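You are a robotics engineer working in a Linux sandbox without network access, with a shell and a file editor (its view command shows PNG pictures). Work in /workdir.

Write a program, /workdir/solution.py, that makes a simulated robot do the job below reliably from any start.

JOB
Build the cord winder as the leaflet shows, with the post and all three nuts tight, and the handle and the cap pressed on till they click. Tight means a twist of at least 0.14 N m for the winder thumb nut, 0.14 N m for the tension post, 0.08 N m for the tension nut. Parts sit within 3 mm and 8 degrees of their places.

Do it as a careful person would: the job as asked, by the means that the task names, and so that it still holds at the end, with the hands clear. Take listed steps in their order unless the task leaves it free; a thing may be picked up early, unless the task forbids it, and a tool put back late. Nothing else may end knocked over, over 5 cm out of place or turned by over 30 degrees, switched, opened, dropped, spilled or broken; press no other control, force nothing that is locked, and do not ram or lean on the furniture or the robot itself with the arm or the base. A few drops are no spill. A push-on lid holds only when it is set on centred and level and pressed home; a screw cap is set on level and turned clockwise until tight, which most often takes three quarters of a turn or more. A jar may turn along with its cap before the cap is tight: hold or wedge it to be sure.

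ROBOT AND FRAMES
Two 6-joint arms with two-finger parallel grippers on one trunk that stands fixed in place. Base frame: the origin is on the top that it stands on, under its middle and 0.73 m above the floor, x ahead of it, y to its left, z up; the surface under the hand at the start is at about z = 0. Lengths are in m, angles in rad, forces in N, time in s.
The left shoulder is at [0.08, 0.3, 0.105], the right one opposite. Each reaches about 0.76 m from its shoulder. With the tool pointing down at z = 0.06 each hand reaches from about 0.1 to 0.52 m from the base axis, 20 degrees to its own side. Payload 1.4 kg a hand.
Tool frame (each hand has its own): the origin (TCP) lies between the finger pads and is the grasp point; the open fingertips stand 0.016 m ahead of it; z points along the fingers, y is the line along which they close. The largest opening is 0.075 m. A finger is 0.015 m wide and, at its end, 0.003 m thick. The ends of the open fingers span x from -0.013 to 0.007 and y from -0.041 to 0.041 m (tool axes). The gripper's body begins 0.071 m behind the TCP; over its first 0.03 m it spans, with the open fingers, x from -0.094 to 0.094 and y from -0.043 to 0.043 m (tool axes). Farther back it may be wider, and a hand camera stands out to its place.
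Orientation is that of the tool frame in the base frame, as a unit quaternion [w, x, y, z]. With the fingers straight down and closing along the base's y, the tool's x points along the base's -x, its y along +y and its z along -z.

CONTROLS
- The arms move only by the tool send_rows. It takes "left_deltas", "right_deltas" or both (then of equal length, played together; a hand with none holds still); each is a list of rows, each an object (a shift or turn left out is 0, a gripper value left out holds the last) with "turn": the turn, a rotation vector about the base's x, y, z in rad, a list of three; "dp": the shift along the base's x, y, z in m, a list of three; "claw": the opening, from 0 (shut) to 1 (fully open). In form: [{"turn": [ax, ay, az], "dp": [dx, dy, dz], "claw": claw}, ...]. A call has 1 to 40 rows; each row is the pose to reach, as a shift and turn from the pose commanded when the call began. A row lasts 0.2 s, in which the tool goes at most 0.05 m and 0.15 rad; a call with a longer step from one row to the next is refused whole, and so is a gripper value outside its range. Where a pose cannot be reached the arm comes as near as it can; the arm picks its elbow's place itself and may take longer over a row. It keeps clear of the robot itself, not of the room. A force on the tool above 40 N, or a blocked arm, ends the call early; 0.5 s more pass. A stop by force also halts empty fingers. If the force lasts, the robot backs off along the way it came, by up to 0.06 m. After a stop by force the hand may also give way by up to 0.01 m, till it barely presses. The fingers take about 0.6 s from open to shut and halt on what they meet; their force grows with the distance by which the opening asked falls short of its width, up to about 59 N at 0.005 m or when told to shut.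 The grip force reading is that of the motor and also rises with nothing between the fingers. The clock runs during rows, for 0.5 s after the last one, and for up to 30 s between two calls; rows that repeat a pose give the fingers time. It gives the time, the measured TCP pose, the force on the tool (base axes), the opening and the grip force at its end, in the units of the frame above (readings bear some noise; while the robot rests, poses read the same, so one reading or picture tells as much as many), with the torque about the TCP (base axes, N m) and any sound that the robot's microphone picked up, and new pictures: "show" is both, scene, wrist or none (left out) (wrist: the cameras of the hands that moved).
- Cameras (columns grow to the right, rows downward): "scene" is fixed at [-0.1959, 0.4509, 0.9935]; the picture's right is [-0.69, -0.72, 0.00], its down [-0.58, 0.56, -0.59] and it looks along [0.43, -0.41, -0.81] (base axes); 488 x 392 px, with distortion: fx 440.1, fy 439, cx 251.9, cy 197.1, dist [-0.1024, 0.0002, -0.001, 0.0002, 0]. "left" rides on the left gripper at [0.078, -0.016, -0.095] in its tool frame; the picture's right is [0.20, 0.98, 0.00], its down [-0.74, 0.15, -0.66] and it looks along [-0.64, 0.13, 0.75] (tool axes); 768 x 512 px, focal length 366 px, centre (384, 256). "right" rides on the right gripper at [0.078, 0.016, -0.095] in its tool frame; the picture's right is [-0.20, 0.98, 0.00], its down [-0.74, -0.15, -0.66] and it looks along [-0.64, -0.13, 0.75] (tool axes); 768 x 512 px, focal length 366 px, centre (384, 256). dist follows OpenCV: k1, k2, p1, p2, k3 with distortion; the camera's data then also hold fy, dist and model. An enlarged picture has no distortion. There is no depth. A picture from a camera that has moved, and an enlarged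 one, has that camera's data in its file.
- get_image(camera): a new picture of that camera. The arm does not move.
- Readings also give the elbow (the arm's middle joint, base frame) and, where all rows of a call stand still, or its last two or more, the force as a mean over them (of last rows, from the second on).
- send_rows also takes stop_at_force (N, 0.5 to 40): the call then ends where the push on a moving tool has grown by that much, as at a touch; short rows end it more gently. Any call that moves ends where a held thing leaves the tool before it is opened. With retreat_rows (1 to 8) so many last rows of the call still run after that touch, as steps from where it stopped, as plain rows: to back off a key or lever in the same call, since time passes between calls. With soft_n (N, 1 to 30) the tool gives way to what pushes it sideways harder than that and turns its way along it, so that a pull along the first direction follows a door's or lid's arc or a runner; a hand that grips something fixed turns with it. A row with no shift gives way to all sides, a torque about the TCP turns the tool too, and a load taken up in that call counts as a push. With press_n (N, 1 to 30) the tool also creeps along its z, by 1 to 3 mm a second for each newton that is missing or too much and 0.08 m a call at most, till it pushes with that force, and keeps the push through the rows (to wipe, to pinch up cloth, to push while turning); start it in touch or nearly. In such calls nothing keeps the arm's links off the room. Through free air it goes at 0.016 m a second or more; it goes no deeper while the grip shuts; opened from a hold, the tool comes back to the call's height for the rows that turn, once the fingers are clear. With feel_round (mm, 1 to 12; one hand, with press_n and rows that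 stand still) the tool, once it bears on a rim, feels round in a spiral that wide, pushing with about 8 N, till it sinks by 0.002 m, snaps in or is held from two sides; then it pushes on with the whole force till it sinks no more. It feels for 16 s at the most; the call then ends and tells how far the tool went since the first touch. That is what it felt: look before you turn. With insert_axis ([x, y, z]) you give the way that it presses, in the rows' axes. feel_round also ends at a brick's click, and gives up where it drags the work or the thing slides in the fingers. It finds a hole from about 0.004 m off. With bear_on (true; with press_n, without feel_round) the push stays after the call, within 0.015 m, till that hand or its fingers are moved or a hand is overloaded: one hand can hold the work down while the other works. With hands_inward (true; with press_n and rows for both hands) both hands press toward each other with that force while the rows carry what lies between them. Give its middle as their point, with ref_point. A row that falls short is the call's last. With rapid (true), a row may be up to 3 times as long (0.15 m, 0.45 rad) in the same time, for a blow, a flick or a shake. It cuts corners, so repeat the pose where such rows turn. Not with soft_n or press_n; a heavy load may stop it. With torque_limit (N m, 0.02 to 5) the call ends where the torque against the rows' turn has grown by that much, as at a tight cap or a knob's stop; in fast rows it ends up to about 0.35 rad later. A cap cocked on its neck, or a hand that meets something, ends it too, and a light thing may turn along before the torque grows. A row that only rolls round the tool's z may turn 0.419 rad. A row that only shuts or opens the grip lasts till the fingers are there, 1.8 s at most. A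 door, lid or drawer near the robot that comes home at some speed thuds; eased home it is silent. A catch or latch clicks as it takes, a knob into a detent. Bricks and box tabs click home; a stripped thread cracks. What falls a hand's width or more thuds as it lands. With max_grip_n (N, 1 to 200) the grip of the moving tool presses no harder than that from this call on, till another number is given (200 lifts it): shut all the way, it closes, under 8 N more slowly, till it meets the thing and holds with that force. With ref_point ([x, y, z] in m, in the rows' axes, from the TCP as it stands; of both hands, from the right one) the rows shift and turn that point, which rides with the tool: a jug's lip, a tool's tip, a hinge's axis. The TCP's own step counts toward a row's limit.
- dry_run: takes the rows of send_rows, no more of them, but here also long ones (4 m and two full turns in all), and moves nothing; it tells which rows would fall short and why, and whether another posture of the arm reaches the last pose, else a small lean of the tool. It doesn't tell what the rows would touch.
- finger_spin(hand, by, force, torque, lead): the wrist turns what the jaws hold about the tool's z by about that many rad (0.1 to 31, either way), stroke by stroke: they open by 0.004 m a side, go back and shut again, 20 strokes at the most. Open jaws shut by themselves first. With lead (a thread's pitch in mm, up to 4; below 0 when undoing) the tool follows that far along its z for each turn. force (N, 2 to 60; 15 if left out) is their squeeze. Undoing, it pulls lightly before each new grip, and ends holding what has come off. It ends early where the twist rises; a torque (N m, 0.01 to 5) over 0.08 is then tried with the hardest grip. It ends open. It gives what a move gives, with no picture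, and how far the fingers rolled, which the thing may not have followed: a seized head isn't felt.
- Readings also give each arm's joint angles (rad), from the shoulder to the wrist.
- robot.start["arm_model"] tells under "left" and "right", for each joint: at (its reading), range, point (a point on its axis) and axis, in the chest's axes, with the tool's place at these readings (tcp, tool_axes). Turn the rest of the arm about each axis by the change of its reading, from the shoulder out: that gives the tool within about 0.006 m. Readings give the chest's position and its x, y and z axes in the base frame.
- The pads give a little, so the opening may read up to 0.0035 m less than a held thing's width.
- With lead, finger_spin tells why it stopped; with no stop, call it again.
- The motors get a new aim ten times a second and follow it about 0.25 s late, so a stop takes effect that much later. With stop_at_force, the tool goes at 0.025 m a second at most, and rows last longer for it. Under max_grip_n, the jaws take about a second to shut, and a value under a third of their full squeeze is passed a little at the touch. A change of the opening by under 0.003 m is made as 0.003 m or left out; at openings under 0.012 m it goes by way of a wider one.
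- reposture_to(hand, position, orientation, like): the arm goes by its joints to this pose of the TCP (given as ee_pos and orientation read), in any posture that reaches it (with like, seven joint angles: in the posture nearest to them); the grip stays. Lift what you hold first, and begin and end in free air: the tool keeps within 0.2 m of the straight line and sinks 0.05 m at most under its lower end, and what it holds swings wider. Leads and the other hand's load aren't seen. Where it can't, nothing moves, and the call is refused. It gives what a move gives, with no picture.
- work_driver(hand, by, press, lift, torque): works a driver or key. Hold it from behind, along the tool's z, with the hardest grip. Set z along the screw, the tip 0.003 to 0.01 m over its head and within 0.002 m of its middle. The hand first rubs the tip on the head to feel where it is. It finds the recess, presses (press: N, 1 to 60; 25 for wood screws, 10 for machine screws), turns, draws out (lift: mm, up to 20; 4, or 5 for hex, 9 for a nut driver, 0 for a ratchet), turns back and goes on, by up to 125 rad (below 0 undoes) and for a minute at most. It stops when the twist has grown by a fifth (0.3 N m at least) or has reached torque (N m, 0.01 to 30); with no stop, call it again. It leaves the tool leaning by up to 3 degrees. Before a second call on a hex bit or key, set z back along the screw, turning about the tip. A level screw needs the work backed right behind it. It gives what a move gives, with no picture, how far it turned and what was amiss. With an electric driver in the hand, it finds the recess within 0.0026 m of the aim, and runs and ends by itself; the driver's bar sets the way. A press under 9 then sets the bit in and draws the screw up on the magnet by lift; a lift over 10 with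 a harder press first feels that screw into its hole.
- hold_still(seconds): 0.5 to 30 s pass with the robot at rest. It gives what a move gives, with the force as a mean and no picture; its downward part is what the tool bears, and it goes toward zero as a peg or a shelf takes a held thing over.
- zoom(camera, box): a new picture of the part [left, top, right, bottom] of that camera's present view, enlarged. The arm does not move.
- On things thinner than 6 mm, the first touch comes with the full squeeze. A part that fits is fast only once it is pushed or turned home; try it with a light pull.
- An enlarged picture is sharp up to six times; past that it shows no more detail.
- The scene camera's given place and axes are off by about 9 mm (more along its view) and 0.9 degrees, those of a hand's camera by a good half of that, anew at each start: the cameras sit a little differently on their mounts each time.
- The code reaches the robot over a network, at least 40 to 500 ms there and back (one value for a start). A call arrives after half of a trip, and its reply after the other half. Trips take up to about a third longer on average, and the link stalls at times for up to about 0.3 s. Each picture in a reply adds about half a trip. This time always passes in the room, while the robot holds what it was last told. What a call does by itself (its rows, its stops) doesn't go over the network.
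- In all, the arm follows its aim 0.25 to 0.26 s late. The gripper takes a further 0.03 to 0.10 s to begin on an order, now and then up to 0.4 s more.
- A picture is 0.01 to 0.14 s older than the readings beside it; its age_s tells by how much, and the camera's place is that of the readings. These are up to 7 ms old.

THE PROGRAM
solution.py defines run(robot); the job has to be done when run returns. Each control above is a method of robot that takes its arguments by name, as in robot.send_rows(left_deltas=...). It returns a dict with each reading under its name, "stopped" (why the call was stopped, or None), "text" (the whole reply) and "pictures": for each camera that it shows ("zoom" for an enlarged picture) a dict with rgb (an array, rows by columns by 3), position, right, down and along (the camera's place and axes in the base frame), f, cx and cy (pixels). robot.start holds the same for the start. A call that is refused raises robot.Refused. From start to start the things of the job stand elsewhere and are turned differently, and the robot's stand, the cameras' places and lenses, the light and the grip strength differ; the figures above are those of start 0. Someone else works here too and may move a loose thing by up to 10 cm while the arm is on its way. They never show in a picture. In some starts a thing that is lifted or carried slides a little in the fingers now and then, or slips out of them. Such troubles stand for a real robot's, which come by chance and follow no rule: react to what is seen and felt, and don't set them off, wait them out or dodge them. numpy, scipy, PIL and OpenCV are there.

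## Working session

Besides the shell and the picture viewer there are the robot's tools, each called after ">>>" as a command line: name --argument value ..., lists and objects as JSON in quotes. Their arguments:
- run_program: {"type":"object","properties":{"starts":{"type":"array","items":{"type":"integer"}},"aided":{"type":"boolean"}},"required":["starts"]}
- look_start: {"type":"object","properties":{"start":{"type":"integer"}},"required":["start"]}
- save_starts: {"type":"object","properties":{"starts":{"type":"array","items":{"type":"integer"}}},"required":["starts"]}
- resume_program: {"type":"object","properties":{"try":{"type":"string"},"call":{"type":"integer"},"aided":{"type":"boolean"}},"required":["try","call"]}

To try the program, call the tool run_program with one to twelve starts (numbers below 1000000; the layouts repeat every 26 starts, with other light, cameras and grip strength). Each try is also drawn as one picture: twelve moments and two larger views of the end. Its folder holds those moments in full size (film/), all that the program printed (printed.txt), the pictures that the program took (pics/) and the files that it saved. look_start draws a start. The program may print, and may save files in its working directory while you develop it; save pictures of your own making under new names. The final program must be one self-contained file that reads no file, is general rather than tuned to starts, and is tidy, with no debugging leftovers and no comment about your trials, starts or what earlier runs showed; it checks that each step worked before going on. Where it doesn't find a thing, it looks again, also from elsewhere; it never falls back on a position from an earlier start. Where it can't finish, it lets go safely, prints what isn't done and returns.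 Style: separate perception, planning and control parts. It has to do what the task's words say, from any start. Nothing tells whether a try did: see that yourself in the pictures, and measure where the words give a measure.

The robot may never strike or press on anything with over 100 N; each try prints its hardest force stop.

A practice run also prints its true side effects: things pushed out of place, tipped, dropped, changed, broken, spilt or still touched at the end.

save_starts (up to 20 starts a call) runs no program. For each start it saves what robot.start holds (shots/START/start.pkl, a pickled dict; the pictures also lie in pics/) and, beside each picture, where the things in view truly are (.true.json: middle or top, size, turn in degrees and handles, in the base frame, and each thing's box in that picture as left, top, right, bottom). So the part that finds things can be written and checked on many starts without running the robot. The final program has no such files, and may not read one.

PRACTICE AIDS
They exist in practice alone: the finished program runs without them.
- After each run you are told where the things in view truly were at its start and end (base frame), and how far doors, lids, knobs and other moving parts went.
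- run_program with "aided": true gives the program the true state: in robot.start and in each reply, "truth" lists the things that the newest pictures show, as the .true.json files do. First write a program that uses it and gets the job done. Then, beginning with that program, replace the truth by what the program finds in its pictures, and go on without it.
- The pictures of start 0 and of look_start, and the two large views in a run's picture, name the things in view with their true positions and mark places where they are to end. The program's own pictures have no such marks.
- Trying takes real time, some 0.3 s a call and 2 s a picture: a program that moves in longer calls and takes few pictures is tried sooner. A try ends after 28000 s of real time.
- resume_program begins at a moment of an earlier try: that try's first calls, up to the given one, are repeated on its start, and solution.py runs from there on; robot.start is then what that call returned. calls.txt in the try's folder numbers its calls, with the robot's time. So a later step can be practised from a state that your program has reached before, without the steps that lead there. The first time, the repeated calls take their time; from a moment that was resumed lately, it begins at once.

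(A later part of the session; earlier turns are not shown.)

```bash
cd /workdir && cat src/j_skills.py
```

```text
# ======================================================================================
# Control: taking, leaving and fitting parts
# ======================================================================================

class Hold:
    """A part in a hand."""

    def __init__(self, rig, arm, part, grasp):
        self.rig, self.arm, self.part, self.kind, self.grasp = rig, arm, part, part.kind, grasp
        self.origin, rig.hold = part.pose, self
        rig.room.things.remove(part)

    @classmethod
    def take(cls, rig, part, taking):
        """Grip a loose part and lift it."""
        arm = cls.reach_for(rig, part, taking)
        hold = cls.close(rig, arm, part, taking.grasp)
        arm.withdraw(Taking.LIFT, Taking.DRAW)
        return hold

    @classmethod
    def shove(cls, rig, part, taking, way):
        """Slide a loose part along a way with the shut fingers."""
        arm = cls.reach_for(rig, part, taking)
        for share in (0, 1.1) if taking.press else (1.1,):
            arm.glide(shifted(part.pose @ taking.grasp.hand, share * way), 4 * MM, taking.press)
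        part.pose = shifted(part.pose, way)
        arm.glide(shifted(arm.hand, 4 * MM * (EZ - unit(way) * (not taking.press))))
        arm.withdraw(Taking.LIFT, Taking.DRAW)

    @classmethod
    def reach_for(cls, rig, part, taking):
        """Go over a loose part, look at it once more and come down, feeling for the ground if it is near. Gives the arm."""
        arm, grasp, others = rig.arms[taking.arm.side], taking.grasp, rig.room.without(part).things
        below = room_below(part, grasp, taking.gap, ground_of(part, others))
        view = cls.hover(rig, arm, part, taking)
        rig.sight_marks(view)
        picture = arm.enlarged(view, part.middle, part.mesh.size + 14 * MM)
        fit = refit_part(view, picture, part, 13 * MM, others, rig.height_doubt(view, part.middle))
        DEV.note('refit', view, part=part, fit=fit)  #DEV
        if fit.support < 0.3:
            raise Trouble(f"the {part.kind.name} is not where it was")
        before, part.pose = part.pose, view.camera @ fit.pose
        if not part.kind.sides:
            grasp.hand = upright(0, 0, 0, azimuth((inv(part.pose) @ before)[:3, 0])) @ grasp.hand
        cls.come_down(arm, part, grasp)
        sunk = arm.touch_down(part.pose @ grasp.hand, Grasp.PAD, below, 9 * MM) if below < 4.5 * MM else None
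        DEV.say('  touch below %.1f' % (below * 1e3), sunk and sunk * 1e3, arm.force)  #DEV
        if sunk is not None:
            if sunk < below - 7 * MM:
                raise Trouble(f"the fingers met something over the {part.kind.name}")
            aside = (with_depth_mended(view, part, below - sunk, MM) - part.pose)[:2, 3]
            part.pose = shifted(part.pose, [*aside, below - sunk])
            arm.glide(shifted(part.pose @ grasp.hand, -min(below, 0.7 * MM) * EZ))
        return arm

    @staticmethod
    def hover(rig, arm, part, taking):
        rig.use(arm)
        rig.travel(arm, arm.model.solve(backed_off(part.pose @ taking.grasp.hand, Taking.LIFT, Taking.DRAW)), taking.gap)
        return rig.look(arm)

    @staticmethod
    def come_down(arm, part, grasp):
        goal = part.pose @ grasp.hand
        arm.glide(backed_off(goal, Taking.LIFT + 2 * MM), 10 * MM)
        arm.trim(Grasp.PAD, apply(goal, Grasp.PAD), 1.5 * MM, 2)
        arm.glide(goal, 7 * MM)
        if (apply(arm.hand, Grasp.PAD) - apply(goal, Grasp.PAD))[2] > 7 * MM:
            raise Trouble(f"the fingers met something over the {part.kind.name}")

    @classmethod
    def close(cls, rig, arm, part, grasp):
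        arm.settle(part.pose @ grasp.hand, Grasp.PAD)
        miss = apply(part.pose @ grasp.hand, Grasp.PAD) - apply(arm.hand, Grasp.PAD)  #DEV
        arm.grip(part.kind.squeeze)
        DEV.say('  closed gap %.1f of %.1f' % (arm.gap * 1e3, grasp.width * 1e3), miss * 1e3, arm.force)  #DEV
        if not -4.5 * MM < arm.gap - grasp.width < 2.5 * MM:
            raise Trouble(f"the fingers did not close on the {part.kind.name}")
        return cls(rig, arm, part, grasp.closed(inv(part.pose) @ arm.hand))

    @property
    def pose(self):
        return self.arm.hand @ inv(self.grasp.hand)

    @property
    def foot(self):
        """The middle of the part's lower end, in the hand's frame."""
        return apply(inv(self.grasp.hand), self.kind.height * EZ * (self.pose[2, 2] < 0))

    def is_held(self):
        width = self.grasp.at_gap(self.arm.gap).width
        return self.arm.gap > max(width - 9 * MM, 0.25 * width)

    def look(self):
        """Find how the part sits between the fingers. Gives the view."""
        if not self.is_held():
            raise Trouble(f"the {self.kind.name} has slipped out")
        view, self.grasp = self.rig.look(self.arm), self.grasp.at_gap(self.arm.gap)
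        picture = self.arm.enlarged(view, apply(self.pose, self.part.mesh.centre), self.part.mesh.size + 6 * MM)
        fit = fit_load(view, picture, self.kind, self.grasp.hand)
        DEV.say('  load sup %.2f' % fit.support, difference(self.arm.model.mount @ fit.pose, inv(self.grasp.hand)) * DEV.U6)  #DEV
        DEV.note('load', view, part=self.part, fit=fit, hand=self.grasp.hand)  #DEV
        if fit.support > 0.25:
            self.grasp = Grasp(self.kind, inv(self.arm.model.mount @ fit.pose), self.grasp.width)
        return view

    def carry_over(self, goal):
        """Carry the part to the lift above the best pose of a goal. Gives that pose."""
        cost, T = goal.best(self.arm.model, self.rig.room_of(self.arm), self.grasp)
        if cost == np.inf:
            cost, T = goal.best(self.arm.model, self.rig.room_of(self.arm), self.grasp, -3 * MM)
        if cost == np.inf:
            raise Trouble(f"the {self.kind.name} cannot be left as it is held")
        self.rig.travel(self.arm, self.arm.model.solve(shifted(T, goal.lift * EZ) @ self.grasp.hand), load=self.grasp.load)
        return T

    def glide(self, T, pace=15 * MM):
        self.arm.glide(T @ self.grasp.hand, pace)

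    def release(self):
        self.arm.relax()
        self.arm.set_gap(min(self.grasp.width + Grasp.ROOM_TO_LEAVE + MM, FULL_OPENING))

    def let_go(self, lift, T=None):
        """Leave the part, which then is at the pose T if that is known better than the hand tells."""
        self.part.pose = self.pose if T is None else T
        self.release()
        self.rig.hold = None
        self.rig.room.things.append(self.part)
        self.arm.withdraw(lift)

    def set_down(self, goal):
        T = self.carry_over(goal)
        self.look()
        self.glide(shifted(T, 6 * MM * EZ))
        self.arm.touch_down(T @ self.grasp.hand, self.foot, -MM, 7 * MM)
        self.let_go(goal.lift, self.kind.grounded(self.pose, self.kind.bottom(T)))

    def lower(self):
        """Leave the part on whatever is straight under it."""
        with contextlib.suppress(Trouble):
            self.arm.touch_down(self.arm.hand, self.foot, 0.0, self.kind.bottom(self.pose))
        self.let_go(30 * MM)

    def gauge(self, view, T):
        """Correct how deep the part is thought to sit in the hand, by standing it where its pose is known to be T."""
        self.glide(shifted(T, 7 * MM * EZ), 8 * MM)
        sunk = self.arm.touch_down(T @ self.grasp.hand, self.foot, 0.0, 6 * MM)
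        DEV.say('  gauge', sunk and sunk * 1e3)  #DEV
        if sunk is not None and abs(sunk) < 6 * MM:
            sight = apply(self.pose, self.part.mesh.centre) - apply(self.arm.hand, view.arm.mount[:3, 3])
            self.grasp.hand = inv(shifted(self.pose, sight * sunk / min(sight[2], -0.05))) @ self.arm.hand
        self.glide(shifted(T, 4 * MM * EZ))

    def has_tipped(self):
        """Whether a new look shows that the part has turned between the fingers."""
        before = self.grasp.hand[2, :3]
        self.look()
        return angle_between(before, self.grasp.hand[2, :3]) > 9 * DEG

    def height_over(self, T):
        """How high the part's foot is over where it would be in the pose T."""
        return (apply(self.arm.hand, self.foot) - apply(T @ self.grasp.hand, self.foot))[2]

    def poise(self, T):
        """Bring the part down to a pose in free air, its foot truly over its place. Gives how far the arm droops."""
        droop = 0.0
        if not -1.2 * MM < self.height_over(T) < 3 * MM:
            self.glide(shifted(T, 3 * MM * EZ), 8 * MM)
            droop = np.clip(3 * MM - self.height_over(T), -MM, 6 * MM)
            self.glide(shifted(T, droop * EZ), 3 * MM)
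        self.arm.trim(self.foot, apply(T @ self.grasp.hand, self.foot), 0.5 * MM, 4)
        return droop

    def can_be_at(self, T):
        """Whether the hand can hold the part in a pose, with room to spare for the joints."""
        body = self.rig.body(self.arm)
        q = self.arm.model.solve(np.array([shifted(T, rise * EZ) for rise in (0, 6 * MM)]) @ self.grasp.hand)
        return body.reaches(q).all() and body.clearance(q).min() > -MM

    def line_up(self, T, wanted, period):
        """Turn the part at the pose T till it points in a wanted direction, give or take whole periods."""
        least = wrap((wanted - azimuth(T[:3, 0])) * 2 * np.pi / period) * period / (2 * np.pi)
        goal = next((each for each in spun(T, np.array([least, least - np.sign(least) * period])) if self.can_be_at(each)), T)
        for each in (T, goal):
            self.glide(shifted(each, 4 * MM * EZ), 8 * MM)
        self.poise(goal)

    def lead_through(self, seat, gate, tooth=0.0):
        """Lower the part past a height over its seat at which it may catch. Gives the seat as turned or shifted, or None.

        It feels for teeth by turning, and else ever further to the sides, mostly along the pads, where it is least sure."""
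        random, across = np.random.default_rng(round(self.arm.reply["clock"])), unit(self.arm.hand[:3, 1] * [1, 1, 0])
        for attempt in range(10 if tooth else 8):
            aim = turned(seat, tooth * ((attempt + 1) // 2) * (-1) ** attempt * EZ)
            if not tooth:
                aside = random.uniform(0.3, 0.5) * (-1) ** attempt * np.cross(across, EZ) + random.uniform(-0.25, 0.25) * across
                aim = shifted(aim, attempt * MM * aside)
            if attempt and tooth and not self.can_be_at(shifted(aim, gate * EZ)):
                continue
            droop = self.poise(shifted(aim, (gate + 2.5 * MM) * EZ))
            e0 = apply(self.arm.hand, self.foot) - apply(aim @ self.grasp.hand, self.foot)  #DEV
            self.glide(shifted(aim, (gate + min(droop, 2 * MM) - 7 * MM) * EZ), 2.5 * MM)
            DEV.gate(self, gate, attempt, e0, apply(self.arm.hand, self.foot) - apply(aim @ self.grasp.hand, self.foot), droop)  #DEV
            if self.height_over(aim) < gate - 2.8 * MM:
                return aim
            if self.kind.tips and self.has_tipped():
                break
        return None

    def press_home(self):
        """Press down ever harder till the part clicks. Tells whether it did."""
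        arm = self.arm
        arm.grip(200)
        for force in (8, 15, 22, 28, 34, 40, 45):
            if self.rig.clicked() or arm.force[2] > 32:
                break
            arm.exert(self.pose[:3, 3], -force * EZ)
            DEV.say('  press', force, arm.force, self.pose[2, 3] * 1e3, arm.heard)  #DEV
        return self.rig.clicked()


class Screwing:
    """Turns a part that sits on its thread home, stroke by stroke, and tightens it."""

    def __init__(self, hold, seat, twist):
        self.hold, self.arm, self.axis, self.twist = hold, hold.arm, seat[:3, 3], twist
        self.body = hold.rig.body(hold.arm, hold.grasp.width + Grasp.ROOM_TO_LEAVE + MM)
        self.squeeze = 80 * twist + 4

    def arc_of(self, hand):
        return arc_nearest(screwing_arcs(self.body, hand, self.axis, MM))

    def run(self):
        """Tells whether the part has become tight."""
        arm, kind = self.arm, self.hold.kind
        self.start_thread()
        hand = turned(arm.hand, swing_between(arm.hand[:3, 2], -EZ))
        hand[:3, 3] = self.axis + (kind.waists[0, 1] + 2 * MM + FINGER_TIP[0, 2]) * EZ
        arc = self.arc_of(hand)
        if arc is None:
            raise Trouble(f"there is no room to turn the {kind.name}")
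        self.hold.release()
        at, turned_by = np.clip(0, *arc), 0.0
        arm.glide(turned(hand, at * EZ))
        DEV.say('  arc', np.array(arc) / DEG)  #DEV
        while turned_by < 16 * 2 * np.pi:
            arm.circle(hand, self.axis, at, arc[1])
            arm.grip(self.squeeze)
            if not self.hold.is_held():
                raise Trouble(f"the {kind.name} is not on its thread")
            stiff = self.stroke(hand, arc[1], arc[0])
            turned_by += arc[1] - arc[0]
            self.hold.release()
            at = self.angle_of(hand, arc[0])
            if stiff or turned_by > 7 * 2 * np.pi:
                start = min(arc[0] + 100 * DEG, arc[1])
                arm.circle(hand, self.axis, at, start)
                if self.tighten(hand, start, arc[0]):
                    return True
                self.hold.release()
                at = self.angle_of(hand, start)
        return False

    def angle_of(self, hand, near):
        """By how much the hand is turned from a pose."""
        return near + wrap(azimuth(self.arm.hand[:3, 0]) - azimuth(hand[:3, 0]) - near)

    def start_thread(self):
        """Press lightly while turning the part back and then forward, without letting go of it."""
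        hand = shifted(self.arm.hand, (self.axis - self.hold.pose[:3, 3]) * [1, 1, 0])
        arc = self.arc_of(hand)
        if arc and arc[0] <= 0 <= arc[1]:
            self.arm.grip(self.squeeze)
            self.stroke(hand, 0, arc[1], 2.5)
            self.stroke(hand, arc[1], arc[0], 2.5)

    def stroke(self, hand, start, end, force=1.5):
        """Turn with a light grip, in which a seated part slips. Tells whether the part resisted."""
        try:
            self.arm.circle(hand, self.axis, start, end, force)
        except Trouble:
            DEV.say('  stroke stopped', self.arm.reply['stopped'])  #DEV
            if np.linalg.norm(self.arm.force) > 20:
                raise
            return True
        DEV.stroke(self, hand, end)  #DEV
        return self.arm.twist > 0.07 + 0.35 * self.twist

    def tighten(self, hand, start, end):
        """Turn by small steps with the hardest grip. Tells whether the twist rose well over what makes the part tight."""
        arm, enough, twists = self.arm, 0.11 + 1.8 * self.twist, [0.0]
        arm.grip(200)
        for angle in np.arange(start - 4 * DEG, end, -4 * DEG):
            arm.follow(arm.model.solve(turned(hand, angle * EZ)[None]))
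            twists.append(arm.twist)
            DEV.twisted(self, hand, angle)  #DEV
            if twists[-1] > enough or len(twists) > 8 and max(twists) < 0.14:
                break
        return max(twists) > 0.85 * enough
```

```bash
cd /workdir && cat src/h_control.py && cat src/c_models.py | cut -c1-170
```

```text
# ======================================================================================
# Control: the arms
# ======================================================================================

class Trouble(Exception):
    """A step did not go as planned; the job looks again and tries anew."""


class OutOfSight(Trouble):
    """No camera can be brought near a place."""


# What the numerical libraries raise where a picture shows too little to reckon with.
DEGENERATE = (ArithmeticError, IndexError, ValueError, QhullError, cv2.error)


class Arm:
    """Moves one arm by its joints, making up for their friction, and keeps what it last read."""

    STIFFNESS = np.array([100.0, 120.0, 100.0, 10.0, 10.0, 10.0])
    ROW_SHIFT, ROW_TURN, ROWS = 0.048, 0.145, 40

    def __init__(self, robot, model):
        self.robot, self.model, self.side, self.kinematics = robot, model, model.side, model.kinematics
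        self.q, self.lag, self.reply = self.kinematics.from_reply(robot.start), np.zeros(6), robot.start
        self.heard, self.squeezing, self.other = "", False, None
        self.lose_track()

    @staticmethod
    def drag(q):
        """By how much each joint trails its command; friction grows with the load on it."""
        reach = 0.264 * np.sin(q[1]) + 0.25 * np.cos(q[1] + q[2] - 0.24)
        return np.array([5, max(33 * reach - 1, 4), 9.3, 5 + 6 * abs(q[1:4].sum()), 5 + 6 * abs(q[4]), 6.3]) * 1e-3

    @property
    def gap(self):
        return self.reply[self.side + "_finger_gap"]

    @property
    def force(self):
        return np.array(self.reply[self.side + "_contact_force"])

    @property
    def hand(self):
        return self.model.hand(self.q, self.lag)

    def read(self, reply, path=()):
        """Take in a reply; the joints are taken to have come there along the path."""
        q = self.kinematics.from_reply(reply)
        trail = np.array([self.q, *path]) if len(path) else np.array([self.q, q])
        steps = np.diff(trail, axis=0)
        share = np.abs(steps) + 1e-9
        for step in steps + (q - trail[-1]) * share / share.sum(0):
            self.lag = np.clip(self.lag - step / TrueArm.PLAY, -1, 1)
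        self.q, self.reply = q, reply

    @property
    def twist(self):
        """The moment with which the hand turns what it holds clockwise, as seen from above."""
        return self.reply[self.side + "_moment"][2]

    def lose_track(self):
        """Take the readings for the command, which is no longer known exactly."""
        self.aim, self.sent, self.way, self.adrift = self.q, self.kinematics.forward(self.q), np.zeros(6), True

    def reposture(self, q):
        """Let the robot go to the joint angles by itself, which also makes its command known."""
        T = self.kinematics.forward(q)
        x, y, z, w = Rotation.from_matrix(T[:3, :3]).as_quat()
        try:
            self.read(self.robot.reposture_to(hand=self.side, position=T[:3, 3].round(4).tolist(), orientation=[w, x, y, z]))
        except self.robot.Refused as refusal:
            raise Trouble(f"a move of the {self.side} arm was refused: {refusal}") from None
        self.aim, self.sent, self.way, self.adrift = np.array(q), T, np.zeros(6), False

    def command(self, aims, path=(), claw=None, **options):
        """Send joint commands as rows, splitting the steps that are too long and rounding them as the robot does."""
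        rows, last = [], self.aim
        for aim in np.clip(aims, self.kinematics.lower + 0.004, self.kinematics.upper - 0.004):
            step = difference(self.kinematics.forward(aim), self.kinematics.forward(last))
            turn = max(np.linalg.norm(step[3:]), np.abs(aim - last).max())
            count = int(max(np.linalg.norm(step[:3]) / self.ROW_SHIFT, turn / self.ROW_TURN)) + 1
            rows, last = [*rows, *np.linspace(last, aim, count + 1)[1:]], aim
        while rows:
            steps = np.array([difference(T, self.sent) for T in self.kinematics.forward(np.array(rows[:self.ROWS]))])
            steps = np.c_[steps[:, :3].round(4), steps[:, 3:].round(3)]
            count = next((i for i, step in enumerate(steps) if np.linalg.norm(step[3:]) > 2.9), len(steps))
            deltas = [{"dp": step[:3].tolist(), "turn": step[3:].tolist()} for step in steps[:count]]
            if claw is not None:
                deltas[0]["claw"], self.squeezing = float(np.clip(claw / FULL_OPENING, 0, 1)), claw == 0
            try:
                reply = self.robot.send_rows(**{self.side + "_deltas": deltas}, **options)
            except self.robot.Refused as refusal:
                self.adrift = True
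                raise Trouble(f"a move of the {self.side} arm was refused: {refusal}") from None
            self.heard += str(reply.get("heard", ""))
            if reply["stopped"] or "out of reach" in reply["text"]:
                self.halt(reply, np.array([self.aim, *rows[:count]]))
            self.aim, self.sent, rows = rows[count - 1], nudged(self.sent, steps[count - 1]), rows[count:]
        self.read(reply, path)

    def halt(self, reply, trail):
        """Give up a move that ended early, which resets both arms' commands; from a barred posture go back along the trail."""
        barred = not reply["stopped"] and not self.adrift
        for arm in (self, self.other):
            arm.read(reply)
            arm.lose_track()
        if barred:
            self.kinematics.barred = np.vstack([self.kinematics.barred, self.q])
            self.command(trail[:np.abs(trail - self.q).sum(1).argmin() or 1][:-4:-1])
        raise Trouble(f"the {self.side} arm was stopped: {reply['stopped'] or 'out of reach'}")

    def follow(self, path, press=0.0, **options):
        """Run through readings, one for each row, each joint commanded ahead by its friction and by a downward press."""
        aims, last = [], self.q
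        for q in path:
            moving = np.abs(q - last) > 4e-4
            self.way, last = np.where(moving, np.sign(q - last), self.way), np.where(moving, q, last)
            lead = self.wound(q, apply(self.model.hand(q), Grasp.PAD), np.r_[-press * EZ, 0, 0, 0]) if press else 0.0
            aims.append(q + self.way * self.drag(q) + lead)
        self.command(np.array(aims), path, **options)

    def move(self, waypoints, speed=1.0, **options):
        """Run the joints straight from one waypoint to the next, slowing down at each."""
        path, last = [], self.q
        for q in waypoints:
            poses = self.kinematics.forward(np.linspace(last, q, 9))
            steps = np.array([difference(b, a) for a, b in zip(poses, poses[1:])])
            rows = 8 * max(np.linalg.norm(steps[:, :3], axis=1).max() / 0.042, np.linalg.norm(steps[:, 3:], axis=1).max() / 0.13)
            path += [last + share * (q - last) for share in eased(rows / speed)]
            last = q
        self.follow(path, **options)

    def line(self, start, goal, pace):
        """Readings that take the true hand straight from one pose to another, by about pace metres a row."""
        step = difference(goal, start)
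        rows = max(np.linalg.norm(step[:3]) / pace, np.linalg.norm(step[3:]) / 0.12)
        return self.model.solve(np.array([nudged(start, share * step) for share in eased(rows)]))

    def passable(self, path):
        """The beginning of a path, as far as it is within the arm's limits or at least no further beyond them than now."""
        return path[np.cumprod(self.kinematics.margin(path) > min(self.kinematics.margin(self.q) - 0.01, 0)) > 0]

    def glide(self, goal, pace=15 * MM, press=0.0):
        path = self.line(self.model.hand(self.q), goal, pace)
        if len(self.passable(path)) < len(path):
            raise Trouble(f"the {self.side} arm cannot reach that far")
        self.follow(path, press)

    def withdraw(self, lift, draw=0.0):
        """Rise straight, then draw back along the fingers, as far as the arm can."""
        top = backed_off(self.hand, lift)
        legs = [self.line(self.model.hand(self.q), top, 10 * MM), self.line(top, backed_off(top, 0, draw), 15 * MM)]
        path = self.passable(np.vstack(legs[:1 + (draw > 0)]))
        if len(path):
            self.follow(path)

    def touch_down(self, T, point, expected, most):
        """Sink slowly from the pose T till a point of the hand's frame is held up. Gives how far it got, or None."""
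        for depth in np.arange(expected + 5 * MM, most + 5 * MM, 3 * MM):
            self.glide(shifted(T, -depth * EZ), 2.5 * MM)
            sunk = (apply(T, point) - apply(self.hand, point))[2]
            if sunk < depth - 3.8 * MM:
                return sunk
        return None

    def settle(self, T, point):
        """Make up for what a point of the hand's frame has fallen short of the pose T."""
        for _ in range(3):
            miss = apply(T, point) - apply(self.hand, point)
            if np.linalg.norm(miss[:2]) < 1.8 * MM and miss[2] > -1.2 * MM or miss[2] < -6 * MM:
                break
            self.glide(shifted(T, 0.3 * miss))

    def wound(self, q, point, wrench):
        """By how much the joints' commands must lead for the hand to exert a force at a point, and a moment."""
        return self.model.sensitivity(q, self.lag, point)[:, :6].T @ wrench / self.STIFFNESS

    def exert(self, point, force=(0, 0, 0), moment=(0, 0, 0)):
        lead = self.wound(self.q, point, np.r_[force, moment])
        self.command([self.q + lead + np.clip(lead, -self.drag(self.q), self.drag(self.q))] * 2)

    def relax(self):
        self.way = np.zeros(6)
        self.command([self.q])

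    def circle(self, hand, axis, start, end, press=0.0):
        """Turn the hand's pose about a vertical axis from one angle to another."""
        turns = start + (end - start) * eased(abs(end - start) / 0.135)
        self.follow(self.model.solve(hinged(twist(EZ, axis), turns) @ hand), press)

    def trim(self, point, target, tolerance, tries=6):
        """Bring a point of the hand's frame over a target, moving only the wrist, whose steps are the finest."""
        for _ in range(tries):
            now = apply(self.hand, point)
            if np.linalg.norm((target - now)[:2]) < tolerance:
                break
            step = np.zeros(6)
            step[3:5] = np.linalg.solve(self.model.sensitivity(self.q, self.lag, now)[:2, 3:5], (target - now)[:2])
            step[np.abs(step) < 0.45 * tolerance / Body.LEVERS] = 0
            self.way = np.sign(step)
            self.command([self.q + step + self.way * (self.drag(self.q) + TrueArm.PLAY * (self.way * self.lag + 1))])

    def set_gap(self, gap):
        self.command([self.aim], claw=gap, max_grip_n=200)

    def grip(self, force):
        self.command([self.aim], claw=0.0, max_grip_n=force)

    def view(self):
        reply = self.robot.get_image(camera=self.side)
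        return View(self.model, self.q, self.lag, self.gap, Picture(reply["pictures"][self.side]))

    def enlarged(self, view, point, radius):
        """An enlarged picture of what lies within a radius of a point."""
        seen = apply(inv(view.camera), point)
        size = np.array([view.picture.width, view.picture.height])
        half = np.clip(view.picture.f * radius / max(seen[2], 0.03), 43, 255) * np.array([1.5, 1])
        middle = np.clip(view.picture.project(seen), half, size - half)
        reply = self.robot.zoom(camera=self.side, box=np.r_[middle - half, middle + half].astype(int).tolist())
        return Picture(reply["pictures"]["zoom"])


def eased(rows):
    """The shares of a way at the ends of about so many rows, beginning and ending slowly."""
    count = int(np.ceil(rows + 2.2)) if rows > 0.8 else 1 + int(rows > 0.3)
    paces = np.minimum(np.minimum(np.arange(1, count + 1) * 0.45, np.arange(count, 0, -1) ** 1.5 * 0.17), 1)
    return np.cumsum(paces) / paces.sum()


# ======================================================================================
# Models of the hand, the fixtures and the parts (lengths in mm, measured from pictures)
# ======================================================================================

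TOOTH = [(-3.5, 2.4), (0.0, 1.9), (2.4, 0.68)]
FULL_OPENING = 75 * MM
FINGER_TIP = np.array([[6.5, 0, 16], [-5.7, 0, 16]]) * MM
FINGER_SKEW = rot(np.array([0.38, -0.35, 0.29]) * DEG)


def mirrored(solids, side):
    return [(loops * [1, -1, 1])[:, ::-1] for loops in solids] if side == "left" else solids


def finger_solids(gap):
    """The right hand's fingers in its tool frame, each from its sections as (z, outer y)."""
    solids = []
    for sign, sections in ((1, [(-61.4, 24.7), (-53.5, 24.8), (-11.1, 7.5), (16, 3.0)]),
                           (-1, [(-61.4, 23.4), (-47.4, 23.1), (-10.4, 7.8), (16, 3.1)])):
        loops = []
        for z, outer in sections:
            inner, back = np.interp(z, [-61.4, 16], [4.2, 0]), np.interp(z, [-61.4, 16], [-78.2, -6.3])
            loops.append([(6.3, inner, z), (6.3, outer, z), (back, outer, z), (back, inner, z)])
        loops = np.array(loops) + [0, gap / MM / 2, 0]
        caps = np.repeat(loops[[0, -1]].mean(1, keepdims=True), 4, 1)
        loops = np.concatenate([caps[:1], loops, caps[1:]])
        solids.append((loops if sign > 0 else (loops * [1, -1, 1])[:, ::-1]) @ FINGER_SKEW.T)
    return solids


@functools.lru_cache(32)
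def hand_meshes(gap, side):
    """The fingers and the palm."""
    half = gap / MM / 2
    palm = [box(-87, 8, -half - 26, -half + 37, -75, -59), box(-87, -3, -48, 48, -100, -64)]
    return Mesh(*mirrored(finger_solids(gap), side)), Mesh(*mirrored(palm, side))


@functools.lru_cache(32)
def hand_spheres(gap):
    """Spheres (x, y, z, radius) that fill the hand, with a margin that grows away from the fingertips."""
    spheres = []
    for z in (14.5, 11.5, 7.5, 2, -5, -13, -22, -32, -43, -54):
        inner, back = np.interp(z, [-61.4, 16], [4.2, 0]), np.interp(z, [-61.4, 16], [-77.5, -5.6])
        radius = (np.interp(z, [-50, -11, 16], [24.5, 7.8, 3.0]) - inner) / 2
        first, last = back + 1.2 * radius, 6.5 - radius
        spheres += [(x, sign * (gap / MM / 2 + inner + radius), z, radius + 0.04 * (14.5 - z)) for sign in (1, -1)
                    for x in np.linspace(first, last, int((last - first) / max(1.4 * radius, 4)) + 2)]
    spheres += [(x, sign * (gap / MM / 2 + y), -42 + 0.42 * (x + 56), 7)
                for x, y, sign in lattice(np.linspace(-56, -88, 5), [7, 18], [1, -1])]
    width = max(gap / MM / 2 + 37, 48) - 10
    spheres += [(x, y, -70, 14) for x, y in lattice(np.linspace(-80, 0, 6), np.linspace(-width, width, 7))]
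    spheres += [(x, y, -95, 26) for x, y in lattice([-72, -44, -14], [-30, 0, 30])]
    spheres += [(x, y, -102, 22) for x, y in lattice([30, 60, 88], [-14, 14])]
    spheres += [(-44, 0, z, 38) for z in (-125, -166)]
    return np.array(spheres) * MM


# Spheres that fill the upper arm, the forearm and the wrist at zero angles, by the number of their link.
ARM_SPHERES = {1: np.array([(20, 0, z, 50) for z in (130, 200, 264)]) * MM,
               2: np.array([(x, 0, 324, 45) for x in (60, 120, 190, 265)]) * MM,
               3: np.array([(x, 0, 250, 38) for x in (305, 335)]) * MM}
UPPER_ARM = Mesh(*[cylinder(55, z, z + 30, 12, (20, 0)) for z in range(0, 300, 30)])
FOLDED_ARM = Mesh(cylinder(60, 0, 400), box(-160, 245, -70, 70, 140, 520))
SHOULDER = Mesh(box(-45, 44, -104, 104, 0, 8), cylinder(48, 0, 140))
TRUNK_FOOT = Mesh(cylinder(54, 0, 28), cylinder(46, 28, 55))
POLE = Mesh(cylinder(35, 50, 120), *[cylinder(22, z, z + 80, 12) for z in range(120, 600, 80)])

PLATE_TOP, WASHER_TOP = 14, 16
CRANK_X, IDLER_X, REEL_X, POST_X, SLOT_X = -101, -40.5, 0, 62.4, 106.5
PLATE_OUTLINE = rounded_box(-158.4, 127, -47.9, 47.9, 10)


def spindle(x, washer, shoulder, tip):
    return [cylinder(washer, PLATE_TOP - 1, WASHER_TOP, 24, (x, 0)),
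            lathe([(0, 15), (5, 15), (5, shoulder), (3, shoulder + 0.5), (3, tip), (0, tip)], 16, (x, 0))]


PLATE = Mesh(prism(PLATE_OUTLINE, 0, PLATE_TOP),
             cylinder(3.3, 13, 14.02, 16, (POST_X, 0)),
             box(SLOT_X - 2.95, SLOT_X + 2.95, -6.45, 6.45, 13, 14.02),
             *[cylinder(4.8, 13, 18.4, 16, (x, y)) for x in (-147, 115.6) for y in (-36.1, 36.1)],
             *spindle(CRANK_X, 15, 55, 64), *spindle(IDLER_X, 10, 35, 42.4), *spindle(REEL_X, 9, 87, 96.4))
LETTERING = box(28, 100, -42, -28, 13, 14.02)

BOARD_TOP, BOARD_HOLE = 12, (67.5, 12.8, 22)
BOARD = Mesh(box(-92.3, 92.3, -112.7, 112.7, 0, BOARD_TOP),
             tube(3.4, 11, 11, BOARD_HOLE[2], 24) + [*BOARD_HOLE[:2], 0],
             lathe([(0, 11), (16, 11), (16, 19.4), (7.5, 19.4), (7.5, 22.3), (0, 22.3)], 24, (-52.4, 75)),
             cylinder(2.5, 11, 21, 16, (65, -45)), box(67, 81, 65, 85, 11, 24.7))

# The leaflet's frame lies in its face; the wall stands behind it.
LEAFLET_FACE = pose(np.array([0, -96.5, 1.5]) * MM, rot(60 * DEG * EX))
LEAFLET = Mesh(box(-211, 211, 0, 301, -3, 0))
BEHIND_LEAFLET = Mesh(box(-215, 215, -90, 100, 0, 12), box(-215, 215, 30, 100, 0, 230), box(-2000, 2000, 150, 500, 0, 1500))
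# What the hands keep clear of till the table has been searched: parts anywhere, and cones beside the leaflet.
LOW_THINGS, TALL_THINGS = Mesh(box(-400, 900, -900, 900, 0, 70)), Mesh(box(215, 700, -45, 150, 0, 170))
CONE = Mesh(lathe([(0, 0), (47, 0), (44, 70), (37, 145), (17, 145), (15, 165), (0, 165)], 24))


class Kind:
    """A kind of part. Its frame stands on its underside, as it is built in.

    tone: its lightness, redness and warmth against those of the table.
    waists: where the fingers may take it, each a radius and the lowest and highest z in mm, the best first.
    sides: for a part that is not round, the azimuths along which the fingers may close, one list for each waist.
    period: the turn after which it looks the same; zero for a round part.
    reversible: it fits either way up. blind: its ends differ mainly by the bore in the lower one.
    stands: it stands firmly on the table. tips: a light push turns it between the fingers.
    clarity: the least support that its edges have in a picture."""

    def __init__(self, name, tone, mesh, waists, squeeze=30, sides=None, period=0.0, reversible=False, blind=False, stands=True,
                 tips=False, clarity=0.4):
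        self.name, self.mesh, self.squeeze, self.period, self.reversible = name, mesh, squeeze, period, reversible
        self.waists, self.sides, self.blind, self.stands, self.tips = np.array(waists) * MM, sides, blind, stands, tips
        self.tone, self.clarity, self.height = np.float32(tone), clarity, mesh.vertices[:, 2].max()
        self.radius = np.linalg.norm(mesh.vertices[:, :2], axis=1).max()
        self.flip = turned(np.eye(4), np.pi * EX, [0, 0, self.height / 2])
        self.skin = np.c_[self.spread_points(60), np.zeros(60)]
        self.rests = []
        for normal in [-EZ, *mesh.resting_normals()]:
            if all(self.apart(normal, -rest[2, :3]) > 12 * DEG for rest in self.rests):
                self.rests.append(self.grounded(pose(rotation=rot(swing_between(normal, -EZ))), 0.0))

    def apart(self, a, b):
        """How much two directions in the part's frame differ, given its symmetry."""
        if self.sides:
            return angle_between(a, b)
        a, b = (abs(v[2]) if self.reversible else v[2] for v in (a, b))
        return abs(np.arcsin(np.clip(a, -1, 1)) - np.arcsin(np.clip(b, -1, 1)))

    def spread_points(self, count):
        points = np.vstack([self.mesh.vertices, self.mesh.middles])
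        distances, chosen = np.linalg.norm(points - self.mesh.centre, axis=1), []
        for _ in range(count):
            chosen.append(points[distances.argmax()])
            distances = np.minimum(distances, np.linalg.norm(points - chosen[-1], axis=1))
        return np.array(chosen)

    def bottom(self, T):
        return (self.mesh.vertices @ T[2, :3]).min() + T[2, 3]

    def grounded(self, T, level):
        return shifted(T, (level - self.bottom(T)) * EZ)


def gear(teeth):
    return prism(gear_outline(teeth, 1.25 * teeth - 0.18), 0, 9.4)


def knurled_nut(radius, hub, height):
    return Mesh(lathe([(3.9, 0), (hub, 0), (hub, 4.1), (radius, 4.1), (radius, height), (3.4, height)]))


YELLOW, BLUE, WHITE, WOOD = (-0.35, 0.09, 1.03), (-0.7, -0.5, -1.0), (0.12, -0.06, -0.13), (-0.3, 0.15, 0.2)
ORANGE, BLACK, RED, STEEL = (-0.3, 0.51, 0.75), (-1.03, -0.12, -0.29), (-0.58, 1.02, 0.35), (0.05, -0.08, -0.22)
BRASS, GREEN = (-0.45, 0.17, 0.85), (-0.54, -0.53, 0.03)
PIN_X, ARM_TOP, CRANK_TEETH = 50, 37.5, 28
PINION = Kind("reel pinion", YELLOW,
              Mesh(gear(12), cylinder(11.15, 9, 13), lathe([(0, 10), (8.8, 10), (8.8, 18.8), (0, 18.8)], 6),
                   tube(5.3, 7.55, 10, 69.4, 24)),
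              [(7.55, 50, 70), (7.55, 24, 50)], period=60 * DEG)
IDLER = Kind("idler gear", BLUE, Mesh(gear(20), tube(5.3, 10.03, 9, 19.4)),
             [(10, 11, 20), (27.2, 1.5, 9.4)], period=18 * DEG)
CRANK_ARM = Mesh(prism(stadium(7, PIN_X, 9), 29.4, ARM_TOP - 0.01),
                 lathe([(0, 37), (3.95, 37), (3.95, 59.5), (3, 61.8), (0, 61.8)], 16, (PIN_X, 0)))
CRANK = Kind("crank wheel", WHITE, Mesh(gear(CRANK_TEETH), tube(5.3, 12.9, 9, ARM_TOP), *CRANK_ARM.solids),
             [(12.9, 20, 38)], squeeze=45, sides=[[90, 270]], period=360 * DEG)
HANDLE = Kind("crank handle", WOOD,
              Mesh(lathe([(5, 0), (7.9, 0), (9.4, 3), (9.4, 33.3), (7.3, 35.7), (0, 35.7), (0, 25), (4.2, 25)])),
              [(9.4, 16, 33)], squeeze=45, blind=True)
CAP = Kind("idler cap", ORANGE,
           Mesh(lathe([(3.6, 0), (8.95, 0), (8.95, 9.9), (7.55, 11.1), (0, 11.1), (0, 8), (3.2, 8)])),
           [(9, 2, 10)], squeeze=45, blind=True)
THUMB_NUT = Kind("thumb nut", BLACK, knurled_nut(11.6, 7.45, 14), [(11.8, 3, 14)])
DRIVE_FLANGE = Kind("drive flange", BLACK,
                    Mesh(np.array([ring(r, z, 36) for r, z in [(hexagon(17.6), 0), (28.05, 0), (28.05, 5.1),
                                                               (14.15, 5.1), (14.15, 11.4), (hexagon(17.2), 11.4)]])),
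                    [(14.1, 6, 11.5), (28, 1.2, 5)], period=60 * DEG)
CORE = Kind("reel core", WOOD, Mesh(tube(14.5, 17, 0, 43.4)), [(17, 26, 44)], squeeze=8, reversible=True, clarity=0.58)
TOP_FLANGE = Kind("top flange", RED,
                  Mesh(lathe([(7.95, 0), (14, 0), (14, 6.8), (28.2, 6.8), (28.2, 11.7), (7.95, 11.7)], 40)),
                  [(28, 3, 12)])
POST = Kind("tension post", STEEL,
            Mesh(lathe([(0, 0), (2.75, 0), (2.75, 8.1), (8.95, 8.1), (8.95, 36.7), (7.6, 36.7), (7.6, 43.8),
                        (2.55, 43.8), (2.55, 70), (0, 70)], 24)),
            [(9, 22, 37), (9, 8, 22), (2.55, 46, 68)], squeeze=45, stands=False, clarity=0.36)
DISC = Kind("tension disc", STEEL,
            Mesh(lathe([(3.35, 3.7), (8.9, 3.7), (13.95, 0), (14, 0), (14, 0.9), (9, 4.7), (3.35, 4.7)]),
                 crease=25 * DEG),
            [(14, -4, 4.5)], squeeze=22, tips=True, clarity=0.45)
SPRING = Kind("tension spring", STEEL, Coil(4.32, [0.45, *np.linspace(1.35, 12.65, 6), 13.55]),
              [(4.7, 4, 14)], squeeze=8, reversible=True, tips=True, clarity=0.34)
TENSION_NUT = Kind("tension nut", BRASS, knurled_nut(9.65, 6, 13), [(9.8, 3, 13)])
GUIDE_BLADE = lofted([(stadium(12 + inset, 48.2, 9 - inset), z) for inset, z in [
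    (0.8, -4), (0.4, -3.89), (0.11, -3.6), (0, -3.2), (0, 3.2), (0.11, 3.6), (0.4, 3.89), (0.8, 4)]])
GUIDE_TENON = lofted([(rounded_box(-x, x, -y, y), z) for x, y, z in [(1.6, 5, 0), (2.6, 6, 1.2), (2.6, 6, 12.5)]])
GUIDE = Kind("cord guide", GREEN, Mesh(on_end(GUIDE_BLADE), on_end(cylinder(4.95, -4.15, 4.15, 16, (48.9, 0))), GUIDE_TENON),
             [(4, 26, 42), (9.05, 30, 48), (9.45, 37, 48), (8.35, 37, 48)],
             sides=[[0, 180], [90, 270], [58, 122, 238, 302], [38, 142, 218, 322]], period=180 * DEG, stands=False, clarity=0.44)
KIT = [PINION, IDLER, CRANK, HANDLE, CAP, THUMB_NUT, THUMB_NUT, DRIVE_FLANGE, CORE, TOP_FLANGE, POST, DISC, DISC, SPRING,
       TENSION_NUT, GUIDE]

# Where the board's holders keep parts, in the board's frame.
HOLDERS = [(DISC, pose(np.array([-53, -41, 17.2]) * MM)), (DISC, pose(np.array([12, -41, 21]) * MM) @ DISC.flip),
           (GUIDE, pose(np.array([74, 75, 12.5]) * MM)), (POST, pose(np.array([*BOARD_HOLE[:2], BOARD_HOLE[2] - 8.1]) * MM))]
```

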